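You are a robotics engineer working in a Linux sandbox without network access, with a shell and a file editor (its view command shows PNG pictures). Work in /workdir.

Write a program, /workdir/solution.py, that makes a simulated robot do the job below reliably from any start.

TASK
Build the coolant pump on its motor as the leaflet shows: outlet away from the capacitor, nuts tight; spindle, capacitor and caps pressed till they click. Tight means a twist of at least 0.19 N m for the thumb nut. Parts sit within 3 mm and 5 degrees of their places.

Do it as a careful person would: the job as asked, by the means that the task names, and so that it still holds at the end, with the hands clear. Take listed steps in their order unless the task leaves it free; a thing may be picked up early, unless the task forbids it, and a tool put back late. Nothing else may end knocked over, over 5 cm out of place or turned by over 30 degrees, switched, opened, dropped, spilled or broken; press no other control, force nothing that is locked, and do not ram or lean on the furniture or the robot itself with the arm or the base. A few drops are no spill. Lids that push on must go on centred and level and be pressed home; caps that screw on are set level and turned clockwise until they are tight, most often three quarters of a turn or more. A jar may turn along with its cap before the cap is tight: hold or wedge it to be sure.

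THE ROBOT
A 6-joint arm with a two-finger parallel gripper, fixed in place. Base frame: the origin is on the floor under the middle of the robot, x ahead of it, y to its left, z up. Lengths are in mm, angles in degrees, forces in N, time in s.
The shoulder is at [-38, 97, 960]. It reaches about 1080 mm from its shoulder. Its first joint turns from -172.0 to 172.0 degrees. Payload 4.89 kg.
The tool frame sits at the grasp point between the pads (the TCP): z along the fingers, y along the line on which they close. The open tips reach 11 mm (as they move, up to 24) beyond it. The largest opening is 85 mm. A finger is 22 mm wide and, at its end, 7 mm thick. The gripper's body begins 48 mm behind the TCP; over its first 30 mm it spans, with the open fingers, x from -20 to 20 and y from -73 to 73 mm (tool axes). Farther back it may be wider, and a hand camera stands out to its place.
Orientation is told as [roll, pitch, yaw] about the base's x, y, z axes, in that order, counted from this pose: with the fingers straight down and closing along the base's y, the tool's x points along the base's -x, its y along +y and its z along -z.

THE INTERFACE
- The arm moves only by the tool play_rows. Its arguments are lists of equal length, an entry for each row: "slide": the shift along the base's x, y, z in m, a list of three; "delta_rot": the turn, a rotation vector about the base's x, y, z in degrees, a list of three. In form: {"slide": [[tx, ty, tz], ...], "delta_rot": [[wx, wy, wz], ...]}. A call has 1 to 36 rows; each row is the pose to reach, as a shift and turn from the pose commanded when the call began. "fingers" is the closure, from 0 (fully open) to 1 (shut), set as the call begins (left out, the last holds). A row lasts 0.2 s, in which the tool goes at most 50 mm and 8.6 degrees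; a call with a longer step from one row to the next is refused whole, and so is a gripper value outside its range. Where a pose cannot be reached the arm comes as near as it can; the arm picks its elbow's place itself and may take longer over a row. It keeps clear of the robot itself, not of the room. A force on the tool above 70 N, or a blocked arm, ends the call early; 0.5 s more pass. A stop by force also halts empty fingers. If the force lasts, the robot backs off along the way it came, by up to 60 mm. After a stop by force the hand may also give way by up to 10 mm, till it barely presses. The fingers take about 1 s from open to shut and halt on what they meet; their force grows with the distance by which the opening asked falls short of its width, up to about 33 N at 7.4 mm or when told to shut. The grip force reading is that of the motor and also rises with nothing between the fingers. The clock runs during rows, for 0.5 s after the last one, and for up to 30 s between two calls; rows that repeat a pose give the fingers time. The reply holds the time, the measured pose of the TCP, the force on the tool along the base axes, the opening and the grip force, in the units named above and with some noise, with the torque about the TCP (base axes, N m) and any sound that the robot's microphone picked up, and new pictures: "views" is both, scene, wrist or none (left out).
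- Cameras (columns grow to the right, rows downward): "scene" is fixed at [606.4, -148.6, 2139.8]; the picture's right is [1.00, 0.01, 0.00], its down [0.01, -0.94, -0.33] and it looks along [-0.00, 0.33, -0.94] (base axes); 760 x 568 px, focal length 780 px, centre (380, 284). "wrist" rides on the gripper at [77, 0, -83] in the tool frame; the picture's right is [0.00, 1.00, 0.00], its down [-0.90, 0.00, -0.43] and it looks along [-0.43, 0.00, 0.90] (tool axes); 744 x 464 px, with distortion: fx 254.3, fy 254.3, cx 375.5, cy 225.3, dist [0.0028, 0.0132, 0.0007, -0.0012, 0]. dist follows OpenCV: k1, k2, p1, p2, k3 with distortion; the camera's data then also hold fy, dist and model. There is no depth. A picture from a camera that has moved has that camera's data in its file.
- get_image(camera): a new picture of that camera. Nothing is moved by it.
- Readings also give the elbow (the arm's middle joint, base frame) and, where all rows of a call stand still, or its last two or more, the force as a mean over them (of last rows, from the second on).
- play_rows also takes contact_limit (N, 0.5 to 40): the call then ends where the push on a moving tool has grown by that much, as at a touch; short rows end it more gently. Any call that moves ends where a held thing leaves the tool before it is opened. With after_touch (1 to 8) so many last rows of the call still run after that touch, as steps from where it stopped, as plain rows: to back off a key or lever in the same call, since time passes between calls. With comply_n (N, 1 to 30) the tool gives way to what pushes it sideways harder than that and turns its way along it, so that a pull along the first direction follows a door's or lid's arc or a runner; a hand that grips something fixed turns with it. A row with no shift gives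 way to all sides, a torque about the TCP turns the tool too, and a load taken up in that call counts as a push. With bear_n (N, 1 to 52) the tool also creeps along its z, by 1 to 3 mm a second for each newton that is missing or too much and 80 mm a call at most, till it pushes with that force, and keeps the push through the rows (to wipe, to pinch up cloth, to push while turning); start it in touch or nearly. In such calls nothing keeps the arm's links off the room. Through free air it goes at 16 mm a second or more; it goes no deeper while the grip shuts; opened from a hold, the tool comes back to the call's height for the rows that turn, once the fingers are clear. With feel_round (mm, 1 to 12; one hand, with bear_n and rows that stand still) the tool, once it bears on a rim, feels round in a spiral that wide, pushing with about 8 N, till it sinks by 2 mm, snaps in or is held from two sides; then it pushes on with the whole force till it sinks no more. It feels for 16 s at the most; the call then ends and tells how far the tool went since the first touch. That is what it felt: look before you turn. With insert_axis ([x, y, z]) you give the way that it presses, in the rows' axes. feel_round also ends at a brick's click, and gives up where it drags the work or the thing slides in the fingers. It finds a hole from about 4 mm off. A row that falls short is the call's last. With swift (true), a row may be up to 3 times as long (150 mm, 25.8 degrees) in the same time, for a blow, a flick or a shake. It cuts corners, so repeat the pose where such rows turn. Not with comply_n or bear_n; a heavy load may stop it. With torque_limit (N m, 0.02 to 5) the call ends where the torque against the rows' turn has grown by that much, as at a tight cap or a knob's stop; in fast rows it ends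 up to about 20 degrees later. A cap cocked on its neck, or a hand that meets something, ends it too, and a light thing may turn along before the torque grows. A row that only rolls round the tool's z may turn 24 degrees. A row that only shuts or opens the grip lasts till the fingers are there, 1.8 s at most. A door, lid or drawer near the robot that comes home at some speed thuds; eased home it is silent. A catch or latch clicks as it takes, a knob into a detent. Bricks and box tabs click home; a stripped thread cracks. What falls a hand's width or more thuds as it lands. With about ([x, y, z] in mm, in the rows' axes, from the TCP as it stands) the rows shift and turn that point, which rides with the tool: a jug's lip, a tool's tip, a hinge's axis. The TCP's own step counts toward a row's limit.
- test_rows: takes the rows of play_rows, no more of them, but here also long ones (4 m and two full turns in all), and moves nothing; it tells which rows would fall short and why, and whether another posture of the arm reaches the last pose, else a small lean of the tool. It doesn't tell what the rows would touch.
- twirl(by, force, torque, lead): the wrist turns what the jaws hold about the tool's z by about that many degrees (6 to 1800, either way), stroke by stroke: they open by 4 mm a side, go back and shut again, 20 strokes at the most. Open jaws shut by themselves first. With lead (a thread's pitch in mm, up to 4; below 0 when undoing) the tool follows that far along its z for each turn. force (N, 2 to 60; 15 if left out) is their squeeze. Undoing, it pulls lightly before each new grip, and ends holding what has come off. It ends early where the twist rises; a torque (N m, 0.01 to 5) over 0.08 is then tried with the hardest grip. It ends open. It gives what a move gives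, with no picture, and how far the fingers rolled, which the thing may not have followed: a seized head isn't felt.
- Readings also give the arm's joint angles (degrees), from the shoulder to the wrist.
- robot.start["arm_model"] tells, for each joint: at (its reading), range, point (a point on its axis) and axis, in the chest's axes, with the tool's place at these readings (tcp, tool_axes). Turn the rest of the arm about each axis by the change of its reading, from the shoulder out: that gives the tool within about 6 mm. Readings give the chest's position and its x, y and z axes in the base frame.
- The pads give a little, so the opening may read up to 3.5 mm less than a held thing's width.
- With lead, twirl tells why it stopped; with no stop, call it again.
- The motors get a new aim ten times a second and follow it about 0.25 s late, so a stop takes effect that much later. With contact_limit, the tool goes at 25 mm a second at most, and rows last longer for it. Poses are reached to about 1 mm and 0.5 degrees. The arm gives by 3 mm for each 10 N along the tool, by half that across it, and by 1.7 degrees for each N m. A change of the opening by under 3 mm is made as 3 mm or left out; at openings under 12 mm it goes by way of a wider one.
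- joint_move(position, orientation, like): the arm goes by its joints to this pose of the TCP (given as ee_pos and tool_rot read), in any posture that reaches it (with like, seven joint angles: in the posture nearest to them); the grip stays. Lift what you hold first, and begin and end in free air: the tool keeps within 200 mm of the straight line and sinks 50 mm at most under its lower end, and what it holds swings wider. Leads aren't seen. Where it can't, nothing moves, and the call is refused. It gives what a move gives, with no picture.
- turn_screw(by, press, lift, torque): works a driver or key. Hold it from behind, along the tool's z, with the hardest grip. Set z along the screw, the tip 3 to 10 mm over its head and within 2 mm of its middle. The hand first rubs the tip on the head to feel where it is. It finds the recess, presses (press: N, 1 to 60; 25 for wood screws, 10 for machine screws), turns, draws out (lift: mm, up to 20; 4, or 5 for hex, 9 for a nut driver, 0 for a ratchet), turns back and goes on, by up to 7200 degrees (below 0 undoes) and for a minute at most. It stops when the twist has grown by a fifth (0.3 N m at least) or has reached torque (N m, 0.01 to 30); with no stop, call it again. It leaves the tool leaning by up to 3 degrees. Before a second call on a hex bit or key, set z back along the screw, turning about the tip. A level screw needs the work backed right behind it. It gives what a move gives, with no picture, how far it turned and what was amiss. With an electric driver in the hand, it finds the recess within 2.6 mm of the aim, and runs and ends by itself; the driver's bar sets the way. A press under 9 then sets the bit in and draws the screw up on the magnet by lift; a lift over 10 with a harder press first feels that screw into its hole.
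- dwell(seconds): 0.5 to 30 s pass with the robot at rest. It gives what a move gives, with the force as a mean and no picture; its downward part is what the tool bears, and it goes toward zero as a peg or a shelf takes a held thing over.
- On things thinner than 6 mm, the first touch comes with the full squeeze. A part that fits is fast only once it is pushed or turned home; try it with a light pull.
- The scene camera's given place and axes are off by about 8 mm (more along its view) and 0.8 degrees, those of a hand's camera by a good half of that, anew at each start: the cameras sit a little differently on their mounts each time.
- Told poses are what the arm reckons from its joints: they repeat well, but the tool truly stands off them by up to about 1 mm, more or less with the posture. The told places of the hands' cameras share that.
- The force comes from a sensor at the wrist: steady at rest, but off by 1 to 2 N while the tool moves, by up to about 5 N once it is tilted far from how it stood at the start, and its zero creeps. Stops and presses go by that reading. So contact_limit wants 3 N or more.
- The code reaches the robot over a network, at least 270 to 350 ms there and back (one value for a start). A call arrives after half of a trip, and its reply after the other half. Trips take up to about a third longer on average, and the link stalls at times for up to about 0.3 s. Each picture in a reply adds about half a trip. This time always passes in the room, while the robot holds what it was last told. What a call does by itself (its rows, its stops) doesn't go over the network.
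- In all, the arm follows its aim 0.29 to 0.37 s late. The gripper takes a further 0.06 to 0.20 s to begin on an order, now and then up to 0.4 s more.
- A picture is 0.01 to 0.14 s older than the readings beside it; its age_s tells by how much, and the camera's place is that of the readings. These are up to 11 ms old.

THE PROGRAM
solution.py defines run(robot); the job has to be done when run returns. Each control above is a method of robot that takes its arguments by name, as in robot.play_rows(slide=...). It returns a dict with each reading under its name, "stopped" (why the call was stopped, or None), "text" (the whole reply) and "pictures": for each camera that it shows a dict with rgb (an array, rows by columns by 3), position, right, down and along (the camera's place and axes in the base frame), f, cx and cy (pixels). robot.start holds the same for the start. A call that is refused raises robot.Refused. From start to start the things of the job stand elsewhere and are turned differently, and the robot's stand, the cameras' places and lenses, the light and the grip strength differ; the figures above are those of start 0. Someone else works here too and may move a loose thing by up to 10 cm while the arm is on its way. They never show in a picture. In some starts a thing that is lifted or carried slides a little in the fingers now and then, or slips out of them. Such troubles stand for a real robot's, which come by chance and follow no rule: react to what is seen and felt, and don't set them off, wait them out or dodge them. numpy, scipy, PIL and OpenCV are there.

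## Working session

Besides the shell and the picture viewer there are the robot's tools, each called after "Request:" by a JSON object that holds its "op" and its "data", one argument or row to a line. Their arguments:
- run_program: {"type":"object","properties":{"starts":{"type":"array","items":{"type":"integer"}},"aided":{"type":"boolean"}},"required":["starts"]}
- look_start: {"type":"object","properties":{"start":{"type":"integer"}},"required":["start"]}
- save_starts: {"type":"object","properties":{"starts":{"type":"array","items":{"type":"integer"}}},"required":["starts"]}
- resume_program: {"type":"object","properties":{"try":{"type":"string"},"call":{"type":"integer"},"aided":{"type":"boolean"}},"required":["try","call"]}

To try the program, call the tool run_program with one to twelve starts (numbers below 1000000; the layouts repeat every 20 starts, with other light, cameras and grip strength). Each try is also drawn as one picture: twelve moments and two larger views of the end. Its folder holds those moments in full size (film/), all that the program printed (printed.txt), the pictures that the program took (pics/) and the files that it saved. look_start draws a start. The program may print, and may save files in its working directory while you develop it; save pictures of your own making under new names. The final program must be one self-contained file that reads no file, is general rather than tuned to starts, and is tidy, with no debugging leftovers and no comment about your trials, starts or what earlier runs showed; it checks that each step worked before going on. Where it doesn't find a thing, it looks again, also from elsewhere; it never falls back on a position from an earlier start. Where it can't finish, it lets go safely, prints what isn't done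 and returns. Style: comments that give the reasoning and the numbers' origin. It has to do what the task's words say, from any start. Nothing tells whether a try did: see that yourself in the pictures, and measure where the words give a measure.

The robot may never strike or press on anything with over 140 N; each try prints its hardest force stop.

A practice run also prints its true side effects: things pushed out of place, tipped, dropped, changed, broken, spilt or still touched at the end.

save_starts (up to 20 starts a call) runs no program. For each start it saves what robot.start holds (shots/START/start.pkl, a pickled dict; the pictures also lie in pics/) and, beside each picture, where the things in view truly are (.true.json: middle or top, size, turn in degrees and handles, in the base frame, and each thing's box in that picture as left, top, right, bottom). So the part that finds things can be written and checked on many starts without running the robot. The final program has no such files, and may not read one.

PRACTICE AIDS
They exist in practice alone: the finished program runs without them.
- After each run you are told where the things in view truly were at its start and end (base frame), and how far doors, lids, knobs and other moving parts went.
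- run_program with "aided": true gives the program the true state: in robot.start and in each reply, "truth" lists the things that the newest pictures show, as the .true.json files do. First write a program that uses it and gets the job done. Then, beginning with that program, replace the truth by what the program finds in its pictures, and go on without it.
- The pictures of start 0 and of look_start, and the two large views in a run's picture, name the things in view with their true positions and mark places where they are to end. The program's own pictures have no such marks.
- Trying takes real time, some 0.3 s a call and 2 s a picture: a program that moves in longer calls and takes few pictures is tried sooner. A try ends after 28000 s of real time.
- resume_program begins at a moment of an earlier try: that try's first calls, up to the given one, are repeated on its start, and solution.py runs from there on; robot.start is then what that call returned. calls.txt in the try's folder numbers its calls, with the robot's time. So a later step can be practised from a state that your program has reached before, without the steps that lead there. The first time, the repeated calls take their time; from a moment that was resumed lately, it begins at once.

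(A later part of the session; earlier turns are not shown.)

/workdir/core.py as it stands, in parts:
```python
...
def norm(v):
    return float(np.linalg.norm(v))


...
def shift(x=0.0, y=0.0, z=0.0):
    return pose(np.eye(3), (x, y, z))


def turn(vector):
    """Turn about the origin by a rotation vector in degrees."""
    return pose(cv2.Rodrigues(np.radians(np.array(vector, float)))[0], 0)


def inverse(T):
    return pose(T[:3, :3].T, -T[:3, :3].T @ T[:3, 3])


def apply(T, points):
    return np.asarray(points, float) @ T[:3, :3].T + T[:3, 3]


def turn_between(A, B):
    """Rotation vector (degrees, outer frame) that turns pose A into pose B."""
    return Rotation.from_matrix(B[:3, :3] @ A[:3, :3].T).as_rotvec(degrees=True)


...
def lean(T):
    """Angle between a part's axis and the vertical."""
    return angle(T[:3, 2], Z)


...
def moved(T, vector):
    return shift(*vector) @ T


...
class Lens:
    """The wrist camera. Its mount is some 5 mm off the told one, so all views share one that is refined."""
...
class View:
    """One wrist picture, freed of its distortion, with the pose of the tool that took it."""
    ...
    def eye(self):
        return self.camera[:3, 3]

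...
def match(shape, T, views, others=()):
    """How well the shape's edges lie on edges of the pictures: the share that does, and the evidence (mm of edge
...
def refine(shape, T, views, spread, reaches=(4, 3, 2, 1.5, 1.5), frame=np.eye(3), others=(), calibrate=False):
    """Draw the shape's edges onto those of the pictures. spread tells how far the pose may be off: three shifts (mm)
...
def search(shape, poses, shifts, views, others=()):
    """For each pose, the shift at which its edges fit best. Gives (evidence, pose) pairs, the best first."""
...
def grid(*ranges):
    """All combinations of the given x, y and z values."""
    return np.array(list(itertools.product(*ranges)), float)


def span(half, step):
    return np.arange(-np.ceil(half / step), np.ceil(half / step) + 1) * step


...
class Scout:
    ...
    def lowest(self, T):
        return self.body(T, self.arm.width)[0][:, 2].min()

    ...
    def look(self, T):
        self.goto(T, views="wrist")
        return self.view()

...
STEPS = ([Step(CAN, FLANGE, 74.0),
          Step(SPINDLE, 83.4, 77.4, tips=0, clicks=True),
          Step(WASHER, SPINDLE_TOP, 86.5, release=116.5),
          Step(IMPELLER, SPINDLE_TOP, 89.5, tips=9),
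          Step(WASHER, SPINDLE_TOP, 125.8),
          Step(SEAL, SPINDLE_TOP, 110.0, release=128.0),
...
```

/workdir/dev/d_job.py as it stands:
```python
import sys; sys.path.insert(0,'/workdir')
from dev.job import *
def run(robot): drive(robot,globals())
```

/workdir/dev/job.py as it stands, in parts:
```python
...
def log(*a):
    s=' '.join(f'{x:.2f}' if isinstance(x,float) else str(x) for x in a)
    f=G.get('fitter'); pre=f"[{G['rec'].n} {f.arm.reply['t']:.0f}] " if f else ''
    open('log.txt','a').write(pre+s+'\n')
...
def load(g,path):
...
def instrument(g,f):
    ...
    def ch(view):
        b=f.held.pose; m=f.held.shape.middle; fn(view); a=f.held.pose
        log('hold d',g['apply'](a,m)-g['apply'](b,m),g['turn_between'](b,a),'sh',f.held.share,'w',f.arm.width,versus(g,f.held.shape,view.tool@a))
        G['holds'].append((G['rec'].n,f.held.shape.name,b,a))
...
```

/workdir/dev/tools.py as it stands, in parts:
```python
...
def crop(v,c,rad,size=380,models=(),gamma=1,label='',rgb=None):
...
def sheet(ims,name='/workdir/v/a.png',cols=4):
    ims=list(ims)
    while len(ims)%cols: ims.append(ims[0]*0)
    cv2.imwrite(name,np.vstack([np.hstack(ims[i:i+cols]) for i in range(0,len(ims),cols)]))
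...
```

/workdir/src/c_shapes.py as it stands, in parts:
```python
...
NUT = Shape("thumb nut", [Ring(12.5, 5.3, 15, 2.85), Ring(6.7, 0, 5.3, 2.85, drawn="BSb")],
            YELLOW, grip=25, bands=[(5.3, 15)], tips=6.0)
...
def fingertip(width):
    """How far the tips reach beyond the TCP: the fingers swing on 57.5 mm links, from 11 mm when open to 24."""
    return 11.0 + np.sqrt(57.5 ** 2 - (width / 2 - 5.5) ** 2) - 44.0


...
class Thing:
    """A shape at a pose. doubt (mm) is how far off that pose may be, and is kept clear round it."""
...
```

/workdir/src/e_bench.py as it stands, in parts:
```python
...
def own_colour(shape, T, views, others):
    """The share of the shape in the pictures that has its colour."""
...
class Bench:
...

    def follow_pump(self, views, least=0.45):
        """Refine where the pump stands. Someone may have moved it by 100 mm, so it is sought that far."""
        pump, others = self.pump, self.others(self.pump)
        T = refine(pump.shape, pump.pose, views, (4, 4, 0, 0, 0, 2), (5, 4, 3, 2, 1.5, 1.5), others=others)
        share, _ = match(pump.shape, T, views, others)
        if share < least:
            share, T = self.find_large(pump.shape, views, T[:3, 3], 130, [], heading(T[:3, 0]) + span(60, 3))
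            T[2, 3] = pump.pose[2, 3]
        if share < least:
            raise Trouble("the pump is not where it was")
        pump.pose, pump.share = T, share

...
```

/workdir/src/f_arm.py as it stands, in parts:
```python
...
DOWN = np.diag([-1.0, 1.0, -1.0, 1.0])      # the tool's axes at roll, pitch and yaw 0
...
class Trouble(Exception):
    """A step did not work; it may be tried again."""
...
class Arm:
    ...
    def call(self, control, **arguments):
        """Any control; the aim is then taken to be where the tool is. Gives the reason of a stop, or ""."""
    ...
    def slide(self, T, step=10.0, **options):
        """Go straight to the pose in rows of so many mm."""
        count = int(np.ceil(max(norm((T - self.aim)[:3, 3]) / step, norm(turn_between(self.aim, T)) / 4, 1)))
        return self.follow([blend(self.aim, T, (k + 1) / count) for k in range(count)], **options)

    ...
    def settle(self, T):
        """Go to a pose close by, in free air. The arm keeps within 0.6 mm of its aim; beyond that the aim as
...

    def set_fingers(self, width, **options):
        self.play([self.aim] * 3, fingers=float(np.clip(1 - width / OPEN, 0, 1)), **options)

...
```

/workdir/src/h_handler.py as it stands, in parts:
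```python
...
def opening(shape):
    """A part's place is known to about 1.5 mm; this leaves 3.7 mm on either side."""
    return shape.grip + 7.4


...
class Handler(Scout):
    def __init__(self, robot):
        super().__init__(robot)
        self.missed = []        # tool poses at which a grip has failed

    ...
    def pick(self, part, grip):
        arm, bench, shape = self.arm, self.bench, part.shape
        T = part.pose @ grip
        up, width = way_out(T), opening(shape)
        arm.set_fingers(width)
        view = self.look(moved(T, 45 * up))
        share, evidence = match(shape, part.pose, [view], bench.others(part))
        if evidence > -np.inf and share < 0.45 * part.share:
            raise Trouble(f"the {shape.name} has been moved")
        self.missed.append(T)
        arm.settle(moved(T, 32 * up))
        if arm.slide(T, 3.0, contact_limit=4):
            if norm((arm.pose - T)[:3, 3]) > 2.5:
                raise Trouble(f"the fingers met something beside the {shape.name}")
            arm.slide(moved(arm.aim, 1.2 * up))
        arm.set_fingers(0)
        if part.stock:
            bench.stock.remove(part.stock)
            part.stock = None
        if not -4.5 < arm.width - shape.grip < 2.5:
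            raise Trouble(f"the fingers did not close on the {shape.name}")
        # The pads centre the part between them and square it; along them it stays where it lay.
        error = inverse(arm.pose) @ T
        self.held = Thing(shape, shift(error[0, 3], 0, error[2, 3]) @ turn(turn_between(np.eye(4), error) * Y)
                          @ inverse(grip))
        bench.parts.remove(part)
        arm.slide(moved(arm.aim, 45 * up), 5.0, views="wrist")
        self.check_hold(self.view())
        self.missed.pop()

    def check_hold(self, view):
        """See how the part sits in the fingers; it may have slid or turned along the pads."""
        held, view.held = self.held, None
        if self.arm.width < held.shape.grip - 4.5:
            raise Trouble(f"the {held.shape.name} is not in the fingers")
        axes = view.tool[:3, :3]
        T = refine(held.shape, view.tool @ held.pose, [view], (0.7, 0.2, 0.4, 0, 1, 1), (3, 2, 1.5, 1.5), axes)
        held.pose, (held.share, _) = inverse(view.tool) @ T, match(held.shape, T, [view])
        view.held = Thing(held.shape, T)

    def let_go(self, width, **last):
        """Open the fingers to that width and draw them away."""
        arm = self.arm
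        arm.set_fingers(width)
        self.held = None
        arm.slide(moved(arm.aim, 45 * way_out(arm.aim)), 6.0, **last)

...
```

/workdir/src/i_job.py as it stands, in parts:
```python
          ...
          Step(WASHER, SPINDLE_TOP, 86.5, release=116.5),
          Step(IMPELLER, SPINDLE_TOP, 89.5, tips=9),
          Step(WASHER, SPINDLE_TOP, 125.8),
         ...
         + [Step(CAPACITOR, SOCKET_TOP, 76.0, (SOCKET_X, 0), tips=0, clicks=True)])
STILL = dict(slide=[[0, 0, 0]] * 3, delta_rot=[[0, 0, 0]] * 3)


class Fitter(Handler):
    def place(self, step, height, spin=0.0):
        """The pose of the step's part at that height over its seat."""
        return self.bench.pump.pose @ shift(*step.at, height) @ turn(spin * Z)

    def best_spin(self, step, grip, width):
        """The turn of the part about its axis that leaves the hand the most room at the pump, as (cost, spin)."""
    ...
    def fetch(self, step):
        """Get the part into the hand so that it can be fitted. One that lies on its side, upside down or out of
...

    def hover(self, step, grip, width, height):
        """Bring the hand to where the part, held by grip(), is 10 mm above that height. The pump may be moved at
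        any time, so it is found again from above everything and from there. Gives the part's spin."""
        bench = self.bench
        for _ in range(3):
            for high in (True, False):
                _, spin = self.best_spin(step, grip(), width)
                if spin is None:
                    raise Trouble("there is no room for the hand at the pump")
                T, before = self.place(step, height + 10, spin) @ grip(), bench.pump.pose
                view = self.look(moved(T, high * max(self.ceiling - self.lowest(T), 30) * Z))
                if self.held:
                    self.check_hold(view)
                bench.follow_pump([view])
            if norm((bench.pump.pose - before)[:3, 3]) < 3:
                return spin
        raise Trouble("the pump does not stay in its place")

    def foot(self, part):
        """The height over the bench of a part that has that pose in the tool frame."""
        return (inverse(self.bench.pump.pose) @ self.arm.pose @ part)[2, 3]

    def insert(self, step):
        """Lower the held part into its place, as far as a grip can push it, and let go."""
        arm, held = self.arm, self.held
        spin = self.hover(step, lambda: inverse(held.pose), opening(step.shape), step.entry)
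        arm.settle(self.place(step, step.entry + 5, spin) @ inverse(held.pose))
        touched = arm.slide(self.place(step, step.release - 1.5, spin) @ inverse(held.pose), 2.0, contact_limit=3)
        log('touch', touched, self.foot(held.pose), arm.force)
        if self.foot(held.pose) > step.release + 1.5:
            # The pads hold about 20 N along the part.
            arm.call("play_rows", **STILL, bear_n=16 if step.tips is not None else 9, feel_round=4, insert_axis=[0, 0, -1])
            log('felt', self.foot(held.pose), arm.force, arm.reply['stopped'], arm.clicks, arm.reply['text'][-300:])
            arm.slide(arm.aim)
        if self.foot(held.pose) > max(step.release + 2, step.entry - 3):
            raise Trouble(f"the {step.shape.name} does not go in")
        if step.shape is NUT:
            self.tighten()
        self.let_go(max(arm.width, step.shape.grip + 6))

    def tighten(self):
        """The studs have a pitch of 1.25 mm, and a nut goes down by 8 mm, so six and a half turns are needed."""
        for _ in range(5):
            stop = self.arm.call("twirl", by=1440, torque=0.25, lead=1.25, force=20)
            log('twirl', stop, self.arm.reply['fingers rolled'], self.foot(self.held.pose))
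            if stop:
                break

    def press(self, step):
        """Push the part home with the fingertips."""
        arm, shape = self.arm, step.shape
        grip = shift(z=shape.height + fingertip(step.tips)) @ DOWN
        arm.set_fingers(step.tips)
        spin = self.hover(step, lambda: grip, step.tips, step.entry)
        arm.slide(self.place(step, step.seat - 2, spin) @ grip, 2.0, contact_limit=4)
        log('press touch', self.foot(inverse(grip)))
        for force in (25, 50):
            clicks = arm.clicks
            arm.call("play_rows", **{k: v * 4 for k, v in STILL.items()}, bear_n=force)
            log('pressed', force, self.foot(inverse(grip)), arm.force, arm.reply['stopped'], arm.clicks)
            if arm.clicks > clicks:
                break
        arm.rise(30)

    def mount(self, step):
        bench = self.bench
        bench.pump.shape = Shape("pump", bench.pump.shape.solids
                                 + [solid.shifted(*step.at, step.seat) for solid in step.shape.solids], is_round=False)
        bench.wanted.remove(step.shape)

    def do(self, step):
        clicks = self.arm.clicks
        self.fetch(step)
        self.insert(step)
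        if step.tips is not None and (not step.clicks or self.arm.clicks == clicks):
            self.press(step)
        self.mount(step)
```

```bash
cd /workdir; for s in 3 5; do echo "--- $s"; grep -v "survey\|pump d" runs/024_start$s/log.txt | grep "^\[" | cut -c1-200; done
```

```text
--- 3
[17 79] == state 0 call 17 real 107
[21 121] inspect magnet can -> magnet can at [216.1 534.6 759.7] err [ 0.1 -0.4 -0.3] lean 0/0 sh 0.56 ev 348
[27 141] hold d [-0.5  0.   0.4] [-0.  -0.3 -0. ] sh 0.51 w 56.80 at [215.7 535.3 803.5] err [-0.3  0.3 -0.5] lean 0/0
[27 141] picked tilt 0.00 slant 0.00 width 56.80
[28 146] hold d [-0.  -0.   0.1] [-0.  0. -0.] sh 0.45 w 56.80 at [496.  370.6 932.4] err [-0.   0.6 -0.6] lean 0/0
[30 152] hold d [-0.1 -0.   0.1] [-0.  -0.1 -0. ] sh 0.49 w 56.80 at [496.2 370.6 873.9] err [ 0.2  0.6 -1.1] lean 0/0
[33 160] touch True 73.28 [-0.6 -1.1  2.5]
[35 165] == state 1 call 35 real 178
[39 183] inspect spindle -> spindle at [358.4 641.7 782. ] err [-0.6  0.7  0. ] lean 0/0 sh 0.55 ev 66
[45 202] hold d [0.2 0.1 0.1] [0.  0.2 0. ] sh 0.44 w 6.10 at [358.1 640.9 826.9] err [-0.9 -0.1 -0.1] lean 0/0
[45 202] picked tilt 0.00 slant 0.00 width 6.10
[46 208] hold d [ 0.1 -0.   0.1] [-0. -0.  0.] sh 0.43 w 6.10 at [496.2 370.3 941.2] err [-0.8  0.3 -0.8] lean 0/0
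[47 212] hold d [-0.3  0.   0. ] [-0.  -0.5  0. ] sh 0.57 w 6.10 at [495.9 370.8 861.7] err [-0.1 -0.2 -0.3] lean 0/0
[50 218] touch True 84.47 [-0.4  0.6  2. ]
[51 222] felt 77.47 [-0.7 -0.6  8.9] stopped in row 3: it sank and bears again, or is held from two sides; the commanded pose is now the measured one 1 s z of: [190.0, -150.0]
[54 229] == state 2 call 54 real 246
[58 249] inspect thrust washer -> thrust washer at [323.8 592.8 761.2] err [-0.2 -0.2  0.2] lean 0/0 sh 0.66 ev 86
[64 266] hold d [-0.2  0.   0.2] [ 0.   0.6 -0. ] sh 0.49 w 17.70 at [323.7 592.7 806.3] err [-0.3  0.7 -0.7] lean 1/0
[64 266] picked tilt 0.00 slant 0.00 width 17.70
[65 271] hold d [-0.2  0.1  0.2] [-0.   0.3 -0. ] sh 0.54 w 17.70 at [495.9 371.4 915.9] err [-0.1  0.4 -0.1] lean 0/1
[67 275] hold d [-0.1  0.   0.2] [-0.   0.4 -0. ] sh 0.53 w 17.70 at [496.1 371.2 886.1] err [ 0.1  1.2 -0.9] lean 1/1
[69 281] touch False 115.26 [-0.6  0.2  0.6]
[71 286] == state 3 call 71 real 305
[75 305] inspect impeller -> impeller at [615.7 566.6 757.9] err [-0.3  0.6 -0.1] lean 0/0 sh 0.77 ev 175
[81 324] hold d [ 0.  -0.  -0.1] [ 0.  -0.3  0. ] sh 0.64 w 42.00 at [615.7 566.5 803.3] err [-0.3  0.5  0.3] lean 0/0
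[81 324] picked tilt -0.00 slant 0.00 width 42.00
[82 329] hold d [-0.1  0.   0. ] [-0.  0.  0.] sh 0.49 w 42.00 at [495.5 371.  932.7] err [-0.5  0.   0.7] lean 0/1
[84 333] hold d [0.  0.  0.1] [0.  0.2 0. ] sh 0.57 w 42.00 at [495.9 371.2 902.6] err [-0.1  0.2  0.6] lean 1/1
[87 339] touch True 129.51 [-0.3  0.5  0.4]
[88 356] felt 120.71 [ 0.2 -0.2  7.4] None 1 7.1, 17.1, 0.0, 106.2, 123.6, 90.5, -24.0]
[95 374] press touch 120.15
[96 377] pressed 25 96.54 [-0.   0.1 12.4] None 1
[97 380] pressed 50 88.84 [-3.9 -3.  42. ] None 1
[98 383] == state 4 call 98 real 419
[102 403] inspect thrust washer -> thrust washer at [274.8 627.5 761.2] err [42.8 40.5 20.2] lean 0/0 sh 0.61 ev 58
[105 416] pick TROUBLE the thrust washer has been moved
[105 416] Traceback (most recent call last):
--- 5
[17 72] == state 0 call 17 real 104
[21 111] inspect magnet can -> magnet can at [113.8 449.8 763.1] err [ 0.8 -0.2  0.1] lean 69/69 sh 0.54 ev 295
[29 144] hold d [-0.1 -0.   0.3] [0.  0.7 0.2] sh 0.52 w 57.60 at [113.8 449.7 807.5] err [-0.2 -0.3 -0.5] lean 70/69
[29 144] picked tilt 49.07 slant -20.00 width 57.60
[32 163] hold d [-0.2 -0.   0.1] [-0.  -0.3 -0. ] sh 0.46 w 57.60 at [ 64.5 579.9 830. ] err [ 0.5 -0.1 -0. ] lean 0/0
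[37 176] set down tilt -20.00 at [ 64.6 580.3 759.7] err [  0.6   0.3 -70.3] lean 0/0
[41 197] inspect magnet can -> magnet can at [ 64.1 580.4 759.5] err [ 0.1 -0.6 -0.5] lean 0/0 sh 0.55 ev 326
[47 216] hold d [-0.3 -0.   0.2] [-0.  -0.1  0. ] sh 0.50 w 57.60 at [ 64.3 580.4 804.3] err [ 0.3  0.4 -0.7] lean 0/0
[47 216] picked tilt 0.00 slant 0.00 width 57.60
[48 222] hold d [-0.  -0.   0.1] [ 0.   0.1 -0. ] sh 0.48 w 57.60 at [445.7 318.9 932.6] err [ 0.7 -0.1 -0.4] lean 0/0
[50 227] hold d [-0.1 -0.   0. ] [ 0. -0. -0.] sh 0.49 w 57.60 at [445.6 319.3 873.6] err [ 0.6  0.3 -0.4] lean 0/0
[52 234] touch True 73.58 [-0.6 -0.6  1.4]
[54 239] == state 1 call 54 real 242
[58 256] inspect spindle -> spindle at [319.4 421.  782.1] err [ 0.4 -1.   0.1] lean 0/0 sh 0.52 ev 53
[64 276] hold d [0.1 0.  0.1] [-0.  -0.2 -0. ] sh 0.37 w 6.10 at [319.  420.9 827. ] err [-0.  -1.1 -0. ] lean 0/0
[64 276] picked tilt 0.00 slant 0.00 width 6.10
[65 280] hold d [0.1 0.  0.1] [0.  0.1 0. ] sh 0.33 w 6.10 at [444.8 318.9 941.1] err [-0.2 -0.1  0.1] lean 0/0
[66 285] hold d [-0.2 -0.1  0. ] [ 0.  -0.2  0. ] sh 0.60 w 6.10 at [445.4 319.3 861.7] err [ 0.4 -0.7 -0.3] lean 0/0
[68 289] touch True 84.67 [ 0.4 -0.2  1.4]
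[69 293] felt 78.07 [-0.7 -0.4  8.1] stopped in row 3: it sank and bears again, or is held from two sides; the commanded pose is now the measured one 1  z of: [190.0, -150.0]
[72 300] == state 2 call 72 real 303
[76 320] inspect thrust washer -> thrust washer at [273.5 383.  761.2] err [ 0.5 -0.   0.2] lean 0/0 sh 0.73 ev 109
[85 347] hold d [-0.2  0.   0.2] [ 0.   0.5 -0. ] sh 0.54 w 17.30 at [273.5 383.4 805.9] err [ 0.5  0.4 -0.1] lean 0/0
[85 347] picked tilt 0.00 slant 0.00 width 17.30
[86 351] hold d [-0.1  0.   0.2] [ 0.   0.4 -0. ] sh 0.55 w 17.30 at [445.3 319.3 916.2] err [ 0.3  0.3 -0.8] lean 0/1
[88 355] hold d [-0.2 -0.1  0.2] [-0.   0.6  0. ] sh 0.53 w 17.30 at [445.6 318.6 885.8] err [ 0.6  0.6 -1.2] lean 1/1
[90 361] touch False 115.83 [-0.2 -0.2  0.1]
[92 366] == state 3 call 92 real 348
[96 385] inspect impeller -> impeller at [350.8 661.1 758. ] err [-0.2  0.1  0. ] lean 0/0 sh 0.77 ev 175
[104 411] hold d [ 0.1 -0.  -0. ] [ 0.  -0.1  0. ] sh 0.59 w 41.60 at [350.6 661.2 803.5] err [-0.4  0.2  0.5] lean 0/0
[104 411] picked tilt -0.00 slant 0.00 width 41.60
[105 417] hold d [-0.  0.  0.] [-0.   0.2 -0. ] sh 0.45 w 41.60 at [444.9 319.4 932.3] err [-0.1 -0.6  0.3] lean 0/0
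[107 421] hold d [-0.  -0.   0.1] [-0.   0.1 -0. ] sh 0.57 w 41.60 at [444.8 318.5 902.2] err [-0.2 -0.5  0.2] lean 0/0
[109 425] touch True 129.71 [-0.3 -0.2 -0.5]
[110 443] felt 121.01 [-0.6 -0.1  7.2] None 1  [24.2, 8.8, 0.0, 116.8, 125.5, 90.1, -20.1]
[117 459] press touch 120.61
[118 463] pressed 25 103.01 [-1.2 -0.6 15.1] None 1
[119 466] pressed 50 89.11 [-7.  -2.3 40.1] None 1
[120 468] == state 4 call 120 real 457
[121 470] inspect TROUBLE the part slipped out of the fingers
[121 470] or T in min(choices, key=lambda choice: choice[0])[1]]
```

```bash
cd /workdir; tail -8 runs/024_start5/calls.txt | cut -c1-330; ls runs/024_start5/film; cat > t0.py <<'E'
from dev.tools import *
np.set_printoptions(precision=2,suppress=True,linewidth=160)
ims=[]
for n in (0,2,3,5):
    S=pickle.load(open(f'runs/024_start{n}/shots.pkl','rb')); L=pickle.load(open(f'runs/024_start{n}/lens.pkl','rb'))
    lens=Lens(S[0][2]['pictures']['wrist']); lens.mount=L['mount']; lens.gains=L['gains']
    R={c:r for _,c,r in S}
    if n in (0,5):
        for c,name,b,a in L['holds'][-12:]:
            v=View(R[c],lens); sh={s.shape.name:s.shape for s in STEPS}[name]
            ims.append(crop(v,apply(v.tool@a,sh.middle),45,200,[(sh.solids,v.tool@a)],label=c))
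sheet(ims,cols=6)
E
python3 t0.py
```

```text
114 451.7 s play_rows
115 453.5 s play_rows
116 455.6 s play_rows
117 459.2 s play_rows
118 462.7 s play_rows
119 466.0 s play_rows
120 467.9 s play_rows
121 470.3 s play_rows
00_0s.png
01_22s.png
02_56s.png
03_98s.png
04_125s.png
05_152s.png
06_193s.png
07_227s.png
08_271s.png
09_320s.png
10_402s.png
11_470s.png
```

View /workdir/v/a.png

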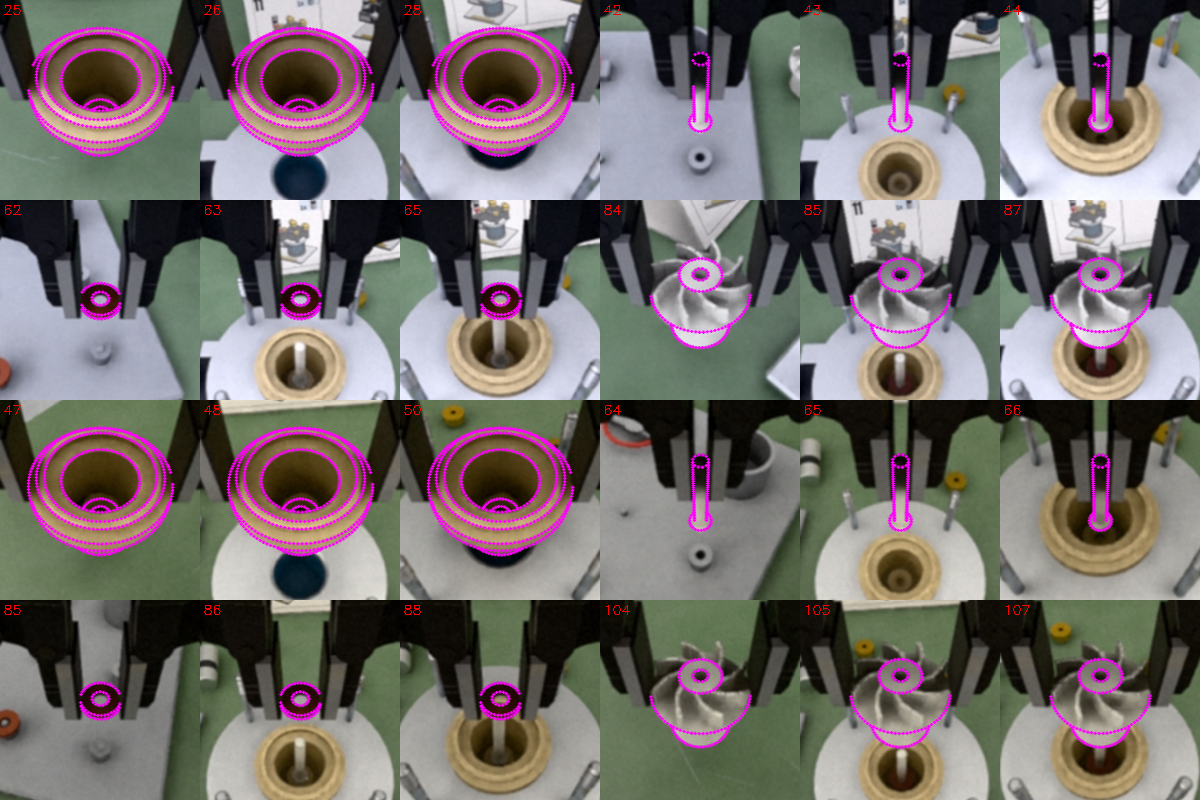

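```bash
cd /workdir
python3 - <<'E'
p='src/f_arm.py'; s=open(p).read()
s=s.replace('''    def set_fingers(self''','''    def bear(self, force, rows=12, **options):
        """Push straight down with that force, then take the push off again: the arm gives 1 mm for 2.6 N.
        Gives the tool's pose under the push."""
        still = [[0, 0, 0]] * rows
        stop = self.call("play_rows", slide=still, delta_rot=still, bear_n=force, insert_axis=[0, 0, -1], **options)
        pushed = self.pose
        log('bear', force, options, stop[:60], self.force, self.width, self.clicks)
        self.slide(moved(self.aim, (0 if stop else max(self.force[2], 0) / 2.6) * Z), 5.0)
        self.aim = self.pose
        log('eased', (self.pose - pushed)[:3, 3], self.force)
        return pushed

    def set_fingers(self''')
open(p,'w').write(s)
p='src/e_bench.py'; s=open(p).read()
s=s.replace("def follow_pump(self, views, least=0.45):","def follow_pump(self, views, least=0.33):")
open(p,'w').write(s)
p='src/h_handler.py'; s=open(p).read()
s=s.replace('''        self.held = Thing(shape, shift(error[0, 3], 0, error[2, 3]) @ turn(turn_between(np.eye(4), error) * Y)
                          @ inverse(grip))
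''','''        self.grasp = shift(error[0, 3], 0, error[2, 3]) @ turn(turn_between(np.eye(4), error) * Y) @ inverse(grip)
        self.held = Thing(shape, self.grasp)
''')
s=s.replace('''        self.missed = []        # tool''','''        self.grasp = None       # the held part's pose in the tool frame when the fingers closed
        self.missed = []        # tool''')
a=s.index("        axes = view.tool[:3, :3]\n"); b=s.index("    def let_go")
s=s[:a]+'''        shape, axes, T = held.shape, view.tool[:3, :3], view.tool @ self.grasp
        pivot = view.tool @ shift(z=fingertip(shape.grip) - 6)
        _, slid = search(shape, [pivot @ turn(a * Y) @ inverse(pivot) @ T for a in span(24, 6)],
                         grid(span(6, 0.7), (0,), span(9, 0.7)) @ axes.T, [view])[0]
        slid = refine(shape, slid, [view], (2, 0.2, 2, 0, 4, 2), (3, 2, 1.5, 1.5), axes)
        T = refine(shape, T, [view], (0.6, 0.2, 0.3, 0, 0.5, 1), (3, 2, 1.5, 1.5), axes)
        log('  slid?', match(shape, T, [view]), match(shape, slid, [view])[1], axes.T @ (apply(slid, shape.middle) - apply(T, shape.middle)), axes.T @ turn_between(T, slid))
        held.pose, (held.share, _) = inverse(view.tool) @ T, match(shape, T, [view])
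        view.held = Thing(shape, T)

'''+s[b:]
open(p,'w').write(s)
p='src/i_job.py'; s=open(p).read()
s=s.replace("STILL = dict(slide=[[0, 0, 0]] * 3, delta_rot=[[0, 0, 0]] * 3)\n","")
s=s.replace("89.5, tips=9)","89.5, tips=11)")
a=s.index("    def hover("); b=s.index("    def foot(")
s=s[:a]+'''    def hover(self, step, grip, width):
        """Bring the hand to where the part, held by grip(), is 10 mm over its entry. The pump may be moved at any
        time, so it is found again from above everything, and from there. Gives the part's spin."""
        bench = self.bench
        for _ in range(6):
            _, spin = self.best_spin(step, grip(), width)
            if spin is None:
                raise Trouble("there is no room for the hand at the pump")
            T, before = self.place(step, step.entry + 10, spin) @ grip(), bench.pump.pose
            near = norm((T - self.arm.aim)[:2, 3]) < 60
            view = self.look(T if near else moved(T, max(self.ceiling - self.lowest(T), 30) * Z))
            if self.held:
                self.check_hold(view)
            bench.follow_pump([view])
            if near and norm((bench.pump.pose - before)[:3, 3]) < 3:
                return spin
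        raise Trouble("the pump does not stay in its place")

'''+s[b:]
a=s.index("    def insert("); b=s.index("    def tighten(")
s=s[:a]+'''    def insert(self, step):
        """Lower the held part into its place, as far as a grip can push it, and let go."""
        arm, held, clicks = self.arm, self.held, self.arm.clicks
        spin = self.hover(step, lambda: inverse(held.pose), opening(step.shape))
        arm.settle(self.place(step, step.entry + 5, spin) @ inverse(held.pose))
        touched = arm.slide(moved(arm.aim, (step.release - step.entry - 6.5) * Z), 2.0, contact_limit=3)
        log('touch', touched, self.foot(held.pose), arm.force, 'off', (inverse(self.place(step, 0)) @ arm.pose @ held.pose)[:2, 3])
        if self.foot(held.pose) > max(step.entry - 2.5, step.release + 1.5):
            arm.bear(9 if step.tips is None else 15, 3, feel_round=4)
            log('felt', self.foot(held.pose), 'off', (inverse(self.place(step, 0)) @ arm.pose @ held.pose)[:2, 3])
        if step.tips is not None and arm.clicks == clicks:
            # The pads hold about 20 N along the part; the arm gives 6 mm under 15 N.
            touched = arm.slide(moved(arm.aim, (step.seat - self.foot(held.pose) - 6) * Z), 2.0, contact_limit=15)
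            log('pushed', touched, self.foot(held.pose), arm.force, arm.clicks)
        if self.foot(held.pose) > max(step.release + 2, step.entry - 3):
            raise Trouble(f"the {step.shape.name} does not go in")
        if step.shape is NUT:
            self.tighten()
        self.let_go(max(arm.width, opening(step.shape) - 2), views="wrist")

    def locate(self, step, views):
        """The step's part as the pictures show it on the pump."""
        shape, others = step.shape, [self.bench.pump]
        poses = [self.place(step, z) for z in np.arange(step.seat, step.entry + 4, 3.0)]
        fits = [refine(shape, T, views, (0.5, 0.5, 2, 1, 1, 1), (3, 2, 1.5, 1.5), others=others)
                for _, T in search(shape, poses, grid(span(1, 1), span(1, 1), span(1, 1)), views, others)[:3]]
        T = max(fits, key=lambda T: match(shape, T, views, others)[1])
        log('locate', (inverse(self.place(step, step.seat)) @ T)[:3, 3], lean(T), match(shape, T, views, others), own_colour(shape, T, views, ()))

'''+s[b:]
a=s.index("    def press("); b=s.index("    def mount(")
s=s[:a]+'''    def press(self, step):
        """Push the part home with the fingertips."""
        arm, clicks = self.arm, self.arm.clicks
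        grip = shift(z=step.shape.height + fingertip(step.tips)) @ DOWN
        arm.set_fingers(step.tips)
        spin = self.hover(step, lambda: grip, step.tips)
        arm.slide(self.place(step, step.seat - 2, spin) @ grip, 2.0, contact_limit=4)
        log('press touch', self.foot(inverse(grip)))
        for force in (25, 38, 52):
            arm.bear(force, 16)
            log('pressed', force, self.foot(inverse(grip)), arm.width, arm.clicks)
            if arm.clicks > clicks if step.clicks else self.foot(inverse(grip)) < step.seat + 1.2:
                break
        # Under the push, open tips may have closed in on the spindle.
        self.let_go(step.tips and 20, views="wrist")

'''+s[b:]
s=s.replace('''        if step.tips is not None and (not step.clicks or self.arm.clicks == clicks):
            self.press(step)
''','''        self.bench.follow_pump([self.view()])
        self.locate(step, [self.view()])
        if step.tips is not None and (not step.clicks or self.arm.clicks == clicks):
            self.press(step)
            self.bench.follow_pump([self.view()])
            self.locate(step, [self.view()])
''')
s=s.replace('''        self.fetch(step)
        self.insert(step)
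''','''        for _ in range(3):
            try:
                self.fetch(step)
                break
            except Trouble as trouble:
                if self.held:
                    raise
                self.let_go(self.arm.width + 6)
        self.insert(step)
''')
open(p,'w').write(s)
p='dev/job.py'; s=open(p).read()
s=s.replace("s=' '.join(f'{x:.2f}' if isinstance(x,float) else str(x) for x in a)","fm=lambda x:f'{x:.2f}' if isinstance(x,float) else '('+' '.join(map(fm,x))+')' if isinstance(x,tuple) else str(x)\n    s=' '.join(map(fm,a))")
s=s.replace("b=f.held.pose; m=","b=f.grasp; m=")
open(p,'w').write(s)
E
python3 build.py dev/d_job.py; python3 -c "import solution"
```

```text
(no output)
```

Request:
{"op": "run_program", "data": {
  "starts": [0,1,2,3,5,7],
  "aided": true
}}

```text
start 0: the program ran to its end; ended at 591 s after 157 calls; force stops 0; side effects: none; picture: runs/025_start0/film.png
truly, at the start (base frame, mm): pump motor middle [582.0, 394.0, 816.0], turned -45.0 degrees; magnet can middle [450.0, 734.0, 760.0], turned -134.0 degrees; thrust washer middle [371.0, 475.0, 761.0], turned -38.0 degrees; magnet impeller middle [521.0, 524.0, 758.0], turned -145.0 degrees; thrust washer middle [323.0, 512.0, 761.0], turned -38.0 degrees; casing seal middle [371.0, 646.0, 762.0], turned -38.0 degrees; pump casing middle [927.0, 164.0, 787.0], turned 47.0 degrees; ceramic spindle middle [407.0, 522.0, 782.0], turned -38.0 degrees; thumb nut middle [804.0, 344.0, 752.0], turned -142.0 degrees; thumb nut middle [453.0, 264.0, 747.0], turned -2.0 degrees; thumb nut middle [694.0, 33.0, 747.0], turned -13.0 degrees; thumb nut middle [734.0, 430.0, 747.0], turned 30.0 degrees; port cap middle [818.0, 49.0, 754.0],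 turned -108.0 degrees; port cap middle [605.0, 236.0, 748.0], turned -39.0 degrees; motor capacitor middle [193.0, 552.0, 752.0], turned -81.0 degrees; parts board middle [369.0, 571.0, 761.0], turned -38.0 degrees
truly, at the end (base frame, mm): pump motor middle [582.0, 394.0, 816.0], turned -45.0 degrees; pump casing middle [606.0, 369.0, 887.0], turned -45.0 degrees; thumb nut middle [804.0, 344.0, 752.0], turned -142.0 degrees; thumb nut middle [453.0, 264.0, 747.0], turned -2.0 degrees; thumb nut middle [694.0, 33.0, 747.0], turned -13.0 degrees; thumb nut middle [734.0, 430.0, 747.0], turned 30.0 degrees; port cap middle [818.0, 49.0, 754.0], turned -108.0 degrees; port cap middle [605.0, 236.0, 748.0], turned -39.0 degrees; motor capacitor middle [193.0, 552.0, 752.0], turned -81.0 degrees; leaflet middle [905.0, 504.0, 873.0], turned -33.0 degrees; parts board middle [805.0, 188.0, 748.0], turned -53.0 degrees; parts board middle [369.0, 571.0, 761.0], turned -38.0 degrees
step 6 Trouble('the pump is not where it was')
t 590.5 real 583 in calls 453 pics 82

start 1: the program ran to its end; ended at 576 s after 155 calls; force stops 0; side effects: none; picture: runs/025_start1/film.png
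truly, at the start (base frame, mm): pump motor middle [518.0, 434.0, 816.0], turned 54.0 degrees; magnet can middle [129.0, 619.0, 760.0], turned -46.0 degrees; thrust washer middle [258.0, 470.0, 761.0], turned -45.0 degrees; magnet impeller middle [225.0, 370.0, 758.0], turned -87.0 degrees; thrust washer middle [216.0, 513.0, 761.0], turned -45.0 degrees; casing seal middle [279.0, 640.0, 762.0], turned -45.0 degrees; pump casing middle [449.0, 218.0, 781.0], turned 171.0 degrees; ceramic spindle middle [301.0, 513.0, 782.0], turned -45.0 degrees; thumb nut middle [321.0, 378.0, 747.0], turned 81.0 degrees; thumb nut middle [597.0, 144.0, 757.0], turned 88.0 degrees; thumb nut middle [779.0, 348.0, 747.0], turned 36.0 degrees; thumb nut middle [262.0, 316.0, 747.0], turned -18.0 degrees; port cap middle [688.0, 381.0, 748.0], turned 76.0 degrees; port cap middle [375.0, 351.0, 748.0], turned 177.0 degrees; motor capacitor middle [408.0, 624.0, 752.0], turned -45.0 degrees; parts board middle [642.0, 183.0, 748.0], turned -49.0 degrees
truly, at the end (base frame, mm): pump motor middle [518.0, 434.0, 816.0], turned 54.0 degrees; pump casing middle [538.0, 462.0, 882.0], turned 54.0 degrees; thumb nut middle [321.0, 378.0, 747.0], turned 81.0 degrees; thumb nut middle [779.0, 348.0, 747.0], turned 36.0 degrees; thumb nut middle [262.0, 316.0, 747.0], turned -18.0 degrees; port cap middle [688.0, 381.0, 748.0], turned 76.0 degrees; port cap middle [375.0, 351.0, 748.0], turned 177.0 degrees; motor capacitor middle [408.0, 624.0, 752.0], turned -45.0 degrees; leaflet middle [691.0, 621.0, 873.0], turned -35.0 degrees; parts board middle [269.0, 566.0, 761.0], turned -45.0 degrees; parts board middle [642.0, 183.0, 748.0], turned -49.0 degrees
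step 6 Trouble('the pump is not where it was')
t 575.3 real 542 in calls 444 pics 76

start 2: the program ran to its end; ended at 549 s after 151 calls; force stops 0; side effects: none; picture: runs/025_start2/film.png
truly, at the start (base frame, mm): pump motor middle [330.0, 437.0, 816.0], turned 168.0 degrees; magnet can middle [544.0, 518.0, 760.0], turned 140.0 degrees; thrust washer middle [221.0, 609.0, 761.0], turned -42.0 degrees; magnet impeller middle [432.0, 671.0, 758.0], turned -167.0 degrees; thrust washer middle [177.0, 649.0, 761.0], turned -42.0 degrees; casing seal middle [234.0, 779.0, 762.0], turned -42.0 degrees; pump casing middle [655.0, 335.0, 787.0], turned -61.0 degrees; ceramic spindle middle [261.0, 653.0, 782.0], turned -42.0 degrees; thumb nut middle [598.0, 266.0, 757.0], turned -115.0 degrees; thumb nut middle [535.0, 211.0, 757.0], turned 104.0 degrees; thumb nut middle [659.0, 192.0, 757.0], turned 21.0 degrees; thumb nut middle [452.0, 566.0, 747.0], turned -31.0 degrees; port cap middle [617.0, 154.0, 758.0], turned -141.0 degrees; port cap middle [382.0, 279.0, 748.0], turned -39.0 degrees; motor capacitor middle [100.0, 622.0, 752.0], turned -82.0 degrees; parts board middle [227.0, 705.0, 761.0], turned -42.0 degrees
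truly, at the end (base frame, mm): pump motor middle [330.0, 437.0, 816.0], turned 168.0 degrees; pump casing middle [296.0, 445.0, 882.0], turned 168.0 degrees; thumb nut middle [598.0, 266.0, 757.0], turned -115.0 degrees; thumb nut middle [535.0, 211.0, 757.0], turned 104.0 degrees; thumb nut middle [659.0, 192.0, 757.0], turned 21.0 degrees; thumb nut middle [452.0, 566.0, 747.0], turned -31.0 degrees; port cap middle [617.0, 154.0, 758.0], turned -141.0 degrees; port cap middle [382.0, 279.0, 748.0], turned -39.0 degrees; motor capacitor middle [100.0, 622.0, 752.0], turned -82.0 degrees; parts board middle [227.0, 705.0, 761.0], turned -42.0 degrees; parts board middle [580.0, 245.0, 748.0], turned -57.0 degrees
step 6 Trouble('the pump is not where it was')
t 549.0 real 548 in calls 448 pics 74

start 3: the program ran to its end; ended at 624 s after 161 calls; force stops 0; side effects: none; picture: runs/025_start3/film.png
truly, at the start (base frame, mm): pump motor middle [485.0, 357.0, 816.0], turned 50.0 degrees; magnet can middle [216.0, 535.0, 760.0], turned 147.0 degrees; thrust washer middle [324.0, 593.0, 761.0], turned -35.0 degrees; magnet impeller middle [616.0, 566.0, 758.0], turned 103.0 degrees; thrust washer middle [275.0, 627.0, 761.0], turned -35.0 degrees; casing seal middle [317.0, 763.0, 762.0], turned -35.0 degrees; pump casing middle [762.0, 368.0, 787.0], turned -139.0 degrees; ceramic spindle middle [359.0, 641.0, 782.0], turned -35.0 degrees; thumb nut middle [860.0, 345.0, 752.0], turned -137.0 degrees; thumb nut middle [400.0, 457.0, 747.0], turned 166.0 degrees; thumb nut middle [618.0, 173.0, 747.0], turned -3.0 degrees; thumb nut middle [850.0, 225.0, 751.0], turned -125.0 degrees; port cap middle [565.0, 202.0, 748.0],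 turned -136.0 degrees; port cap middle [614.0, 480.0, 748.0], turned 150.0 degrees; motor capacitor middle [188.0, 662.0, 762.0], turned -172.0 degrees; parts board middle [740.0, 284.0, 748.0], turned -47.0 degrees
truly, at the end (base frame, mm): pump motor middle [485.0, 357.0, 816.0], turned 50.0 degrees; pump casing middle [507.0, 384.0, 883.0], turned 50.0 degrees; thumb nut middle [400.0, 457.0, 747.0], turned 166.0 degrees; thumb nut middle [618.0, 173.0, 747.0], turned -3.0 degrees; thumb nut middle [850.0, 225.0, 751.0], turned -125.0 degrees; port cap middle [565.0, 202.0, 748.0], turned -136.0 degrees; port cap middle [614.0, 480.0, 748.0], turned 150.0 degrees; motor capacitor middle [188.0, 662.0, 762.0], turned -173.0 degrees; parts board middle [740.0, 284.0, 748.0], turned -47.0 degrees; parts board middle [318.0, 688.0, 761.0], turned -35.0 degrees; leaflet middle [799.0, 651.0, 873.0], turned -33.0 degrees
step 6 Trouble('the pump is not where it was')
t 624.0 real 617 in calls 498 pics 81

start 5: the program ran to its end; ended at 665 s after 178 calls; force stops 0; side effects: none; picture: runs/025_start5/film.png
truly, at the start (base frame, mm): pump motor middle [433.0, 307.0, 816.0], turned 46.0 degrees; magnet can middle [113.0, 450.0, 763.0], turned -180.0 degrees; thrust washer middle [273.0, 383.0, 761.0], turned -50.0 degrees; magnet impeller middle [351.0, 661.0, 758.0], turned -62.0 degrees; thrust washer middle [235.0, 429.0, 761.0], turned -50.0 degrees; casing seal middle [310.0, 550.0, 762.0], turned -50.0 degrees; pump casing middle [725.0, 231.0, 787.0], turned -165.0 degrees; ceramic spindle middle [319.0, 422.0, 782.0], turned -50.0 degrees; thumb nut middle [654.0, -53.0, 747.0], turned 141.0 degrees; thumb nut middle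 [553.0, 497.0, 747.0], turned -77.0 degrees; thumb nut middle [777.0, 128.0, 757.0], turned 32.0 degrees; thumb nut middle [593.0, 378.0, 747.0], turned 100.0 degrees; port cap middle [705.0, 14.0, 754.0], turned -11.0 degrees; port cap middle [488.0, 185.0, 748.0], turned 114.0 degrees; motor capacitor middle [482.0, 523.0, 752.0], turned 150.0 degrees; parts board middle [679.0, 160.0, 748.0], turned -44.0 degrees
truly, at the end (base frame, mm): pump motor middle [433.0, 307.0, 816.0], turned 46.0 degrees; pump casing middle [458.0, 332.0, 882.0], turned 46.0 degrees; thumb nut middle [654.0, -53.0, 747.0], turned 141.0 degrees; thumb nut middle [553.0, 497.0, 747.0], turned -77.0 degrees; thumb nut middle [777.0, 128.0, 757.0], turned 32.0 degrees; thumb nut middle [593.0, 378.0, 747.0], turned 100.0 degrees; port cap middle [705.0, 14.0, 754.0], turned -11.0 degrees; port cap middle [488.0, 185.0, 748.0], turned 114.0 degrees; motor capacitor middle [482.0, 523.0, 752.0], turned 150.0 degrees; parts board middle [292.0, 477.0, 761.0], turned -50.0 degrees; parts board middle [679.0, 160.0, 748.0], turned -44.0 degrees; leaflet middle [721.0, 593.0, 873.0], turned -40.0 degrees
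step 6 Trouble('the pump is not where it was')
t 664.4 real 694 in calls 596 pics 81

start 7: the program ran to its end; ended at 640 s after 165 calls; force stops 0; side effects: none; picture: runs/025_start7/film.png
truly, at the start (base frame, mm): pump motor middle [524.0, 559.0, 816.0], turned -46.0 degrees; magnet can middle [222.0, 686.0, 770.0], turned 123.0 degrees; thrust washer middle [327.0, 609.0, 761.0], turned -49.0 degrees; magnet impeller middle [647.0, 617.0, 758.0], turned -18.0 degrees; thrust washer middle [287.0, 654.0, 761.0], turned -49.0 degrees; casing seal middle [360.0, 777.0, 762.0], turned -49.0 degrees; pump casing middle [722.0, 464.0, 787.0], turned -127.0 degrees; ceramic spindle middle [372.0, 648.0, 782.0], turned -49.0 degrees; thumb nut middle [869.0, 264.0, 747.0], turned 108.0 degrees; thumb nut middle [385.0, 529.0, 747.0], turned 136.0 degrees; thumb nut middle [690.0, 316.0, 757.0], turned 82.0 degrees; thumb nut middle [364.0, 442.0, 747.0], turned -42.0 degrees; port cap middle [440.0, 382.0, 748.0], turned -86.0 degrees; port cap middle [520.0, 361.0, 748.0], turned 48.0 degrees; motor capacitor middle [193.0, 763.0, 752.0], turned -166.0 degrees
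truly, at the end (base frame, mm): pump motor middle [524.0, 559.0, 816.0], turned -46.0 degrees; pump casing middle [549.0, 534.0, 882.0], turned -45.0 degrees; thumb nut middle [869.0, 264.0, 747.0], turned 108.0 degrees; thumb nut middle [385.0, 529.0, 747.0], turned 136.0 degrees; thumb nut middle [690.0, 316.0, 757.0], turned 82.0 degrees; thumb nut middle [364.0, 442.0, 747.0], turned -42.0 degrees; port cap middle [440.0, 382.0, 748.0], turned -86.0 degrees; port cap middle [520.0, 361.0, 748.0], turned 48.0 degrees; motor capacitor middle [193.0, 763.0, 752.0], turned -166.0 degrees; leaflet middle [772.0, 738.0, 873.0], turned -47.0 degrees; parts board middle [344.0, 703.0, 761.0], turned -49.0 degrees; parts board middle [751.0, 348.0, 748.0], turned -29.0 degrees
step 6 Trouble('the pump is not where it was')
t 639.7 real 786 in calls 666 pics 74
```

```bash
cd /workdir; for k in "touch\|felt\|pushed\|pressed" "locate"; do for s in 0 3 7; do echo "--- $s"; grep "^\[" runs/025_start$s/log.txt | grep "$k" | cut -c1-110; done; done; for s in 0 1 2 3 5 7; do grep "pump d" runs/025_start$s/log.txt | awk '{printf "%s ", $NF}'; echo; done; grep -h "eased\|bear" runs/025_start0/log.txt
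```

```text
--- 0
[31 161] touch True 73.87 [-0.4  1.2  3.1] off [ 0.2 -0.1]
[48 217] touch True 84.34 [ 0.7 -0.1  0.7] off [0.1 0.1]
[50 222] felt 77.44 off [0.2 0.2]
[67 278] touch False 115.38 [-0.   1.  -0.5] off [-0.3  0.6]
[85 333] touch True 129.70 [-0.1  0.9 -0.5] off [-0.   0.4]
[86 336] pushed True 121.20 [ 0.   0.9 -1.6] 1
[91 349] press touch 120.28
[93 355] pressed 25 89.78 11.20 1
[112 414] touch True 125.90 [-0.3  0.7  2.7] off [0.  0.8]
[130 481] touch False 126.96 [-1.1  0.2  1.1] off [-0.5  0.3]
[155 586] touch True 112.13 [-0.3 -0.2 -0.4] off [-0.2  0.6]
--- 3
[43 214] touch True 73.81 [-0.  -0.1  1.8] off [0.3 0.4]
[60 272] touch True 84.61 [0.6 0.3 0.9] off [-0.2 -0.1]
[62 278] felt 77.91 off [-0.1  0.3]
[80 337] touch False 115.42 [-0.6  0.2  1. ] off [-0.3  0.4]
[97 393] touch True 129.30 [-0.2  0.9  0.7] off [0.1 0.5]
[98 399] pushed False 89.70 [-0.2  1.4 13.9] 1
[103 417] press touch 89.82
[105 423] pressed 25 89.52 10.80 1
[125 490] touch True 125.93 [-0.9  0.3  2.3] off [ 0.  -0.1]
[142 558] touch True 127.36 [-0.3  0.3  2. ] off [-0.1 -0.2]
[159 619] touch True 105.59 [ 0.   0.5 -0.6] off [ 0.2 -0.4]
--- 7
[33 178] touch True 74.23 [ 0.4 -0.6  2.7] off [-0.   0.3]
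[50 236] touch True 84.98 [ 0.4 -0.4  0.8] off [0.1 0.9]
[52 242] felt 78.09 off [-0.2  0.6]
[71 300] touch True 135.13 [ 0.5 -0.3  0.5] off [-0.2 -0.5]
[73 321] felt 110.53 off [-2.6 -0.1]
[92 386] touch True 136.04 [0.6 0.3 0.5] off [-0.7  0.2]
[94 397] felt 125.54 off [-2.4  3.6]
[95 400] pushed True 125.14 [ 1.3 -0.3  0.8] 1
[100 413] press touch 124.29
[102 419] pressed 25 112.29 10.80 1
[104 425] pressed 38 89.49 11.20 1
[123 485] touch True 133.02 [ 0.6 -0.3 -0.7] off [ 0.3 -0.2]
[125 504] felt 126.53 off [ 0.4 -0.1]
[146 578] touch False 126.66 [0.3 0.  1.3] off [-0.1  0.4]
[163 635] touch True 112.18 [ 0.5  0.2 -1.9] off [0.4 0.1]
--- 0
[33 165] locate [ 0.6 -0.6 -0.4] 0.82 (0.52 79.37) 0.93
[52 227] locate [-0.  -1.4  4.1] 0.28 (0.67 38.80) 0.91
[69 282] locate [-0.3 -0.2  1.6] 0.01 (0.48 6.47) 0.12
[88 341] locate [ 0.2  0.2 32.1] 0.20 (0.69 48.67) 1.00
[95 360] locate [ 0.4  0.7 -0.4] 0.29 (0.77 44.19) 0.98
[114 418] locate [-0.1  0.2  0.9] 0.35 (0.68 30.25) 1.00
[132 485] locate [ 0.3 -1.1  1.7] 0.77 (0.40 0.17) 0.88
--- 3
[45 220] locate [-0.   0.1 -0.4] 0.69 (0.52 81.38) 0.95
[64 283] locate [ 0.4 -0.2  0.6] 0.83 (0.68 39.80) 0.64
[82 342] locate [-0.8  0.3  3.9] 0.02 (0.42 1.69) 0.79
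[100 405] locate [ 0.  -0.1  1. ] 0.15 (0.69 36.99) 0.97
[107 428] locate [ 0.1 -0.1  0.5] 0.17 (0.75 42.54) 0.99
[127 495] locate [ 0.2 -0.3 -0.6] 0.08 (0.68 30.17) 0.92
[144 562] locate [-0.4  0.6  1. ] 0.98 (0.60 58.50) 1.00
--- 7
[35 183] locate [-0.5 -0.7 -0.2] 0.57 (0.59 132.27) 0.95
[54 247] locate [-0.2  0.9 -0.7] 0.56 (0.78 54.91) 0.59
[75 327] locate [-0.7 -0.8  4. ] 0.07 (0.48 6.67) 0.67
[97 404] locate [-1.6  1.4 39.8] 1.00 (0.58 28.72) 0.99
[106 430] locate [-0.6  0.6  0.1] 0.06 (0.77 44.89) 0.97
[127 509] locate [0.2 0.2 0.8] 0.34 (0.75 37.69) 0.96
[148 582] locate [-1.5 -0.4  1.3] 1.38 (0.66 86.08) 0.96
0.32 0.52 0.55 0.48 0.50 0.51 0.50 0.52 0.54 0.52 0.52 0.53 0.46 0.45 0.41 0.51 0.51 0.51 0.52 0.53 0.54 0.54 0.53 
0.56 0.59 0.57 0.51 0.54 0.55 0.53 0.55 0.55 0.54 0.57 0.56 0.47 0.46 0.44 0.52 0.53 0.55 0.55 0.55 0.59 0.64 0.58 
0.46 0.53 0.56 0.47 0.51 0.53 0.48 0.49 0.50 0.53 0.53 0.53 0.46 0.43 0.43 0.48 0.53 0.52 0.48 0.49 0.55 0.60 0.56 
0.51 0.60 0.55 0.50 0.54 0.54 0.52 0.56 0.55 0.57 0.57 0.55 0.48 0.45 0.47 0.52 0.54 0.56 0.56 0.55 0.57 0.60 0.55 
0.58 0.62 0.60 0.50 0.53 0.54 0.54 0.57 0.57 0.53 0.58 0.57 0.49 0.47 0.47 0.51 0.55 0.56 0.56 0.55 0.59 0.57 0.56 
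0.28 0.62 0.60 0.52 0.56 0.58 0.56 0.59 0.59 0.54 0.54 0.58 0.51 0.51 0.49 0.53 0.55 0.60 0.64 0.63 0.63 0.56 0.58 
[49 221] bear 15 {'feel_round': 4} stopped in row 3: it sank and bears again, or is held from t [-0.3  0.5  7.7] 5.90 1
[50 222] eased [0.1 0.  0. ] [-0.5  1.1  0.1]
[92 354] bear 25 {}  [-2.7 -0.7 13.8] 11.20 1
[93 355] eased [0.3 0.  0. ] [-1.9  0.   4.5]
```

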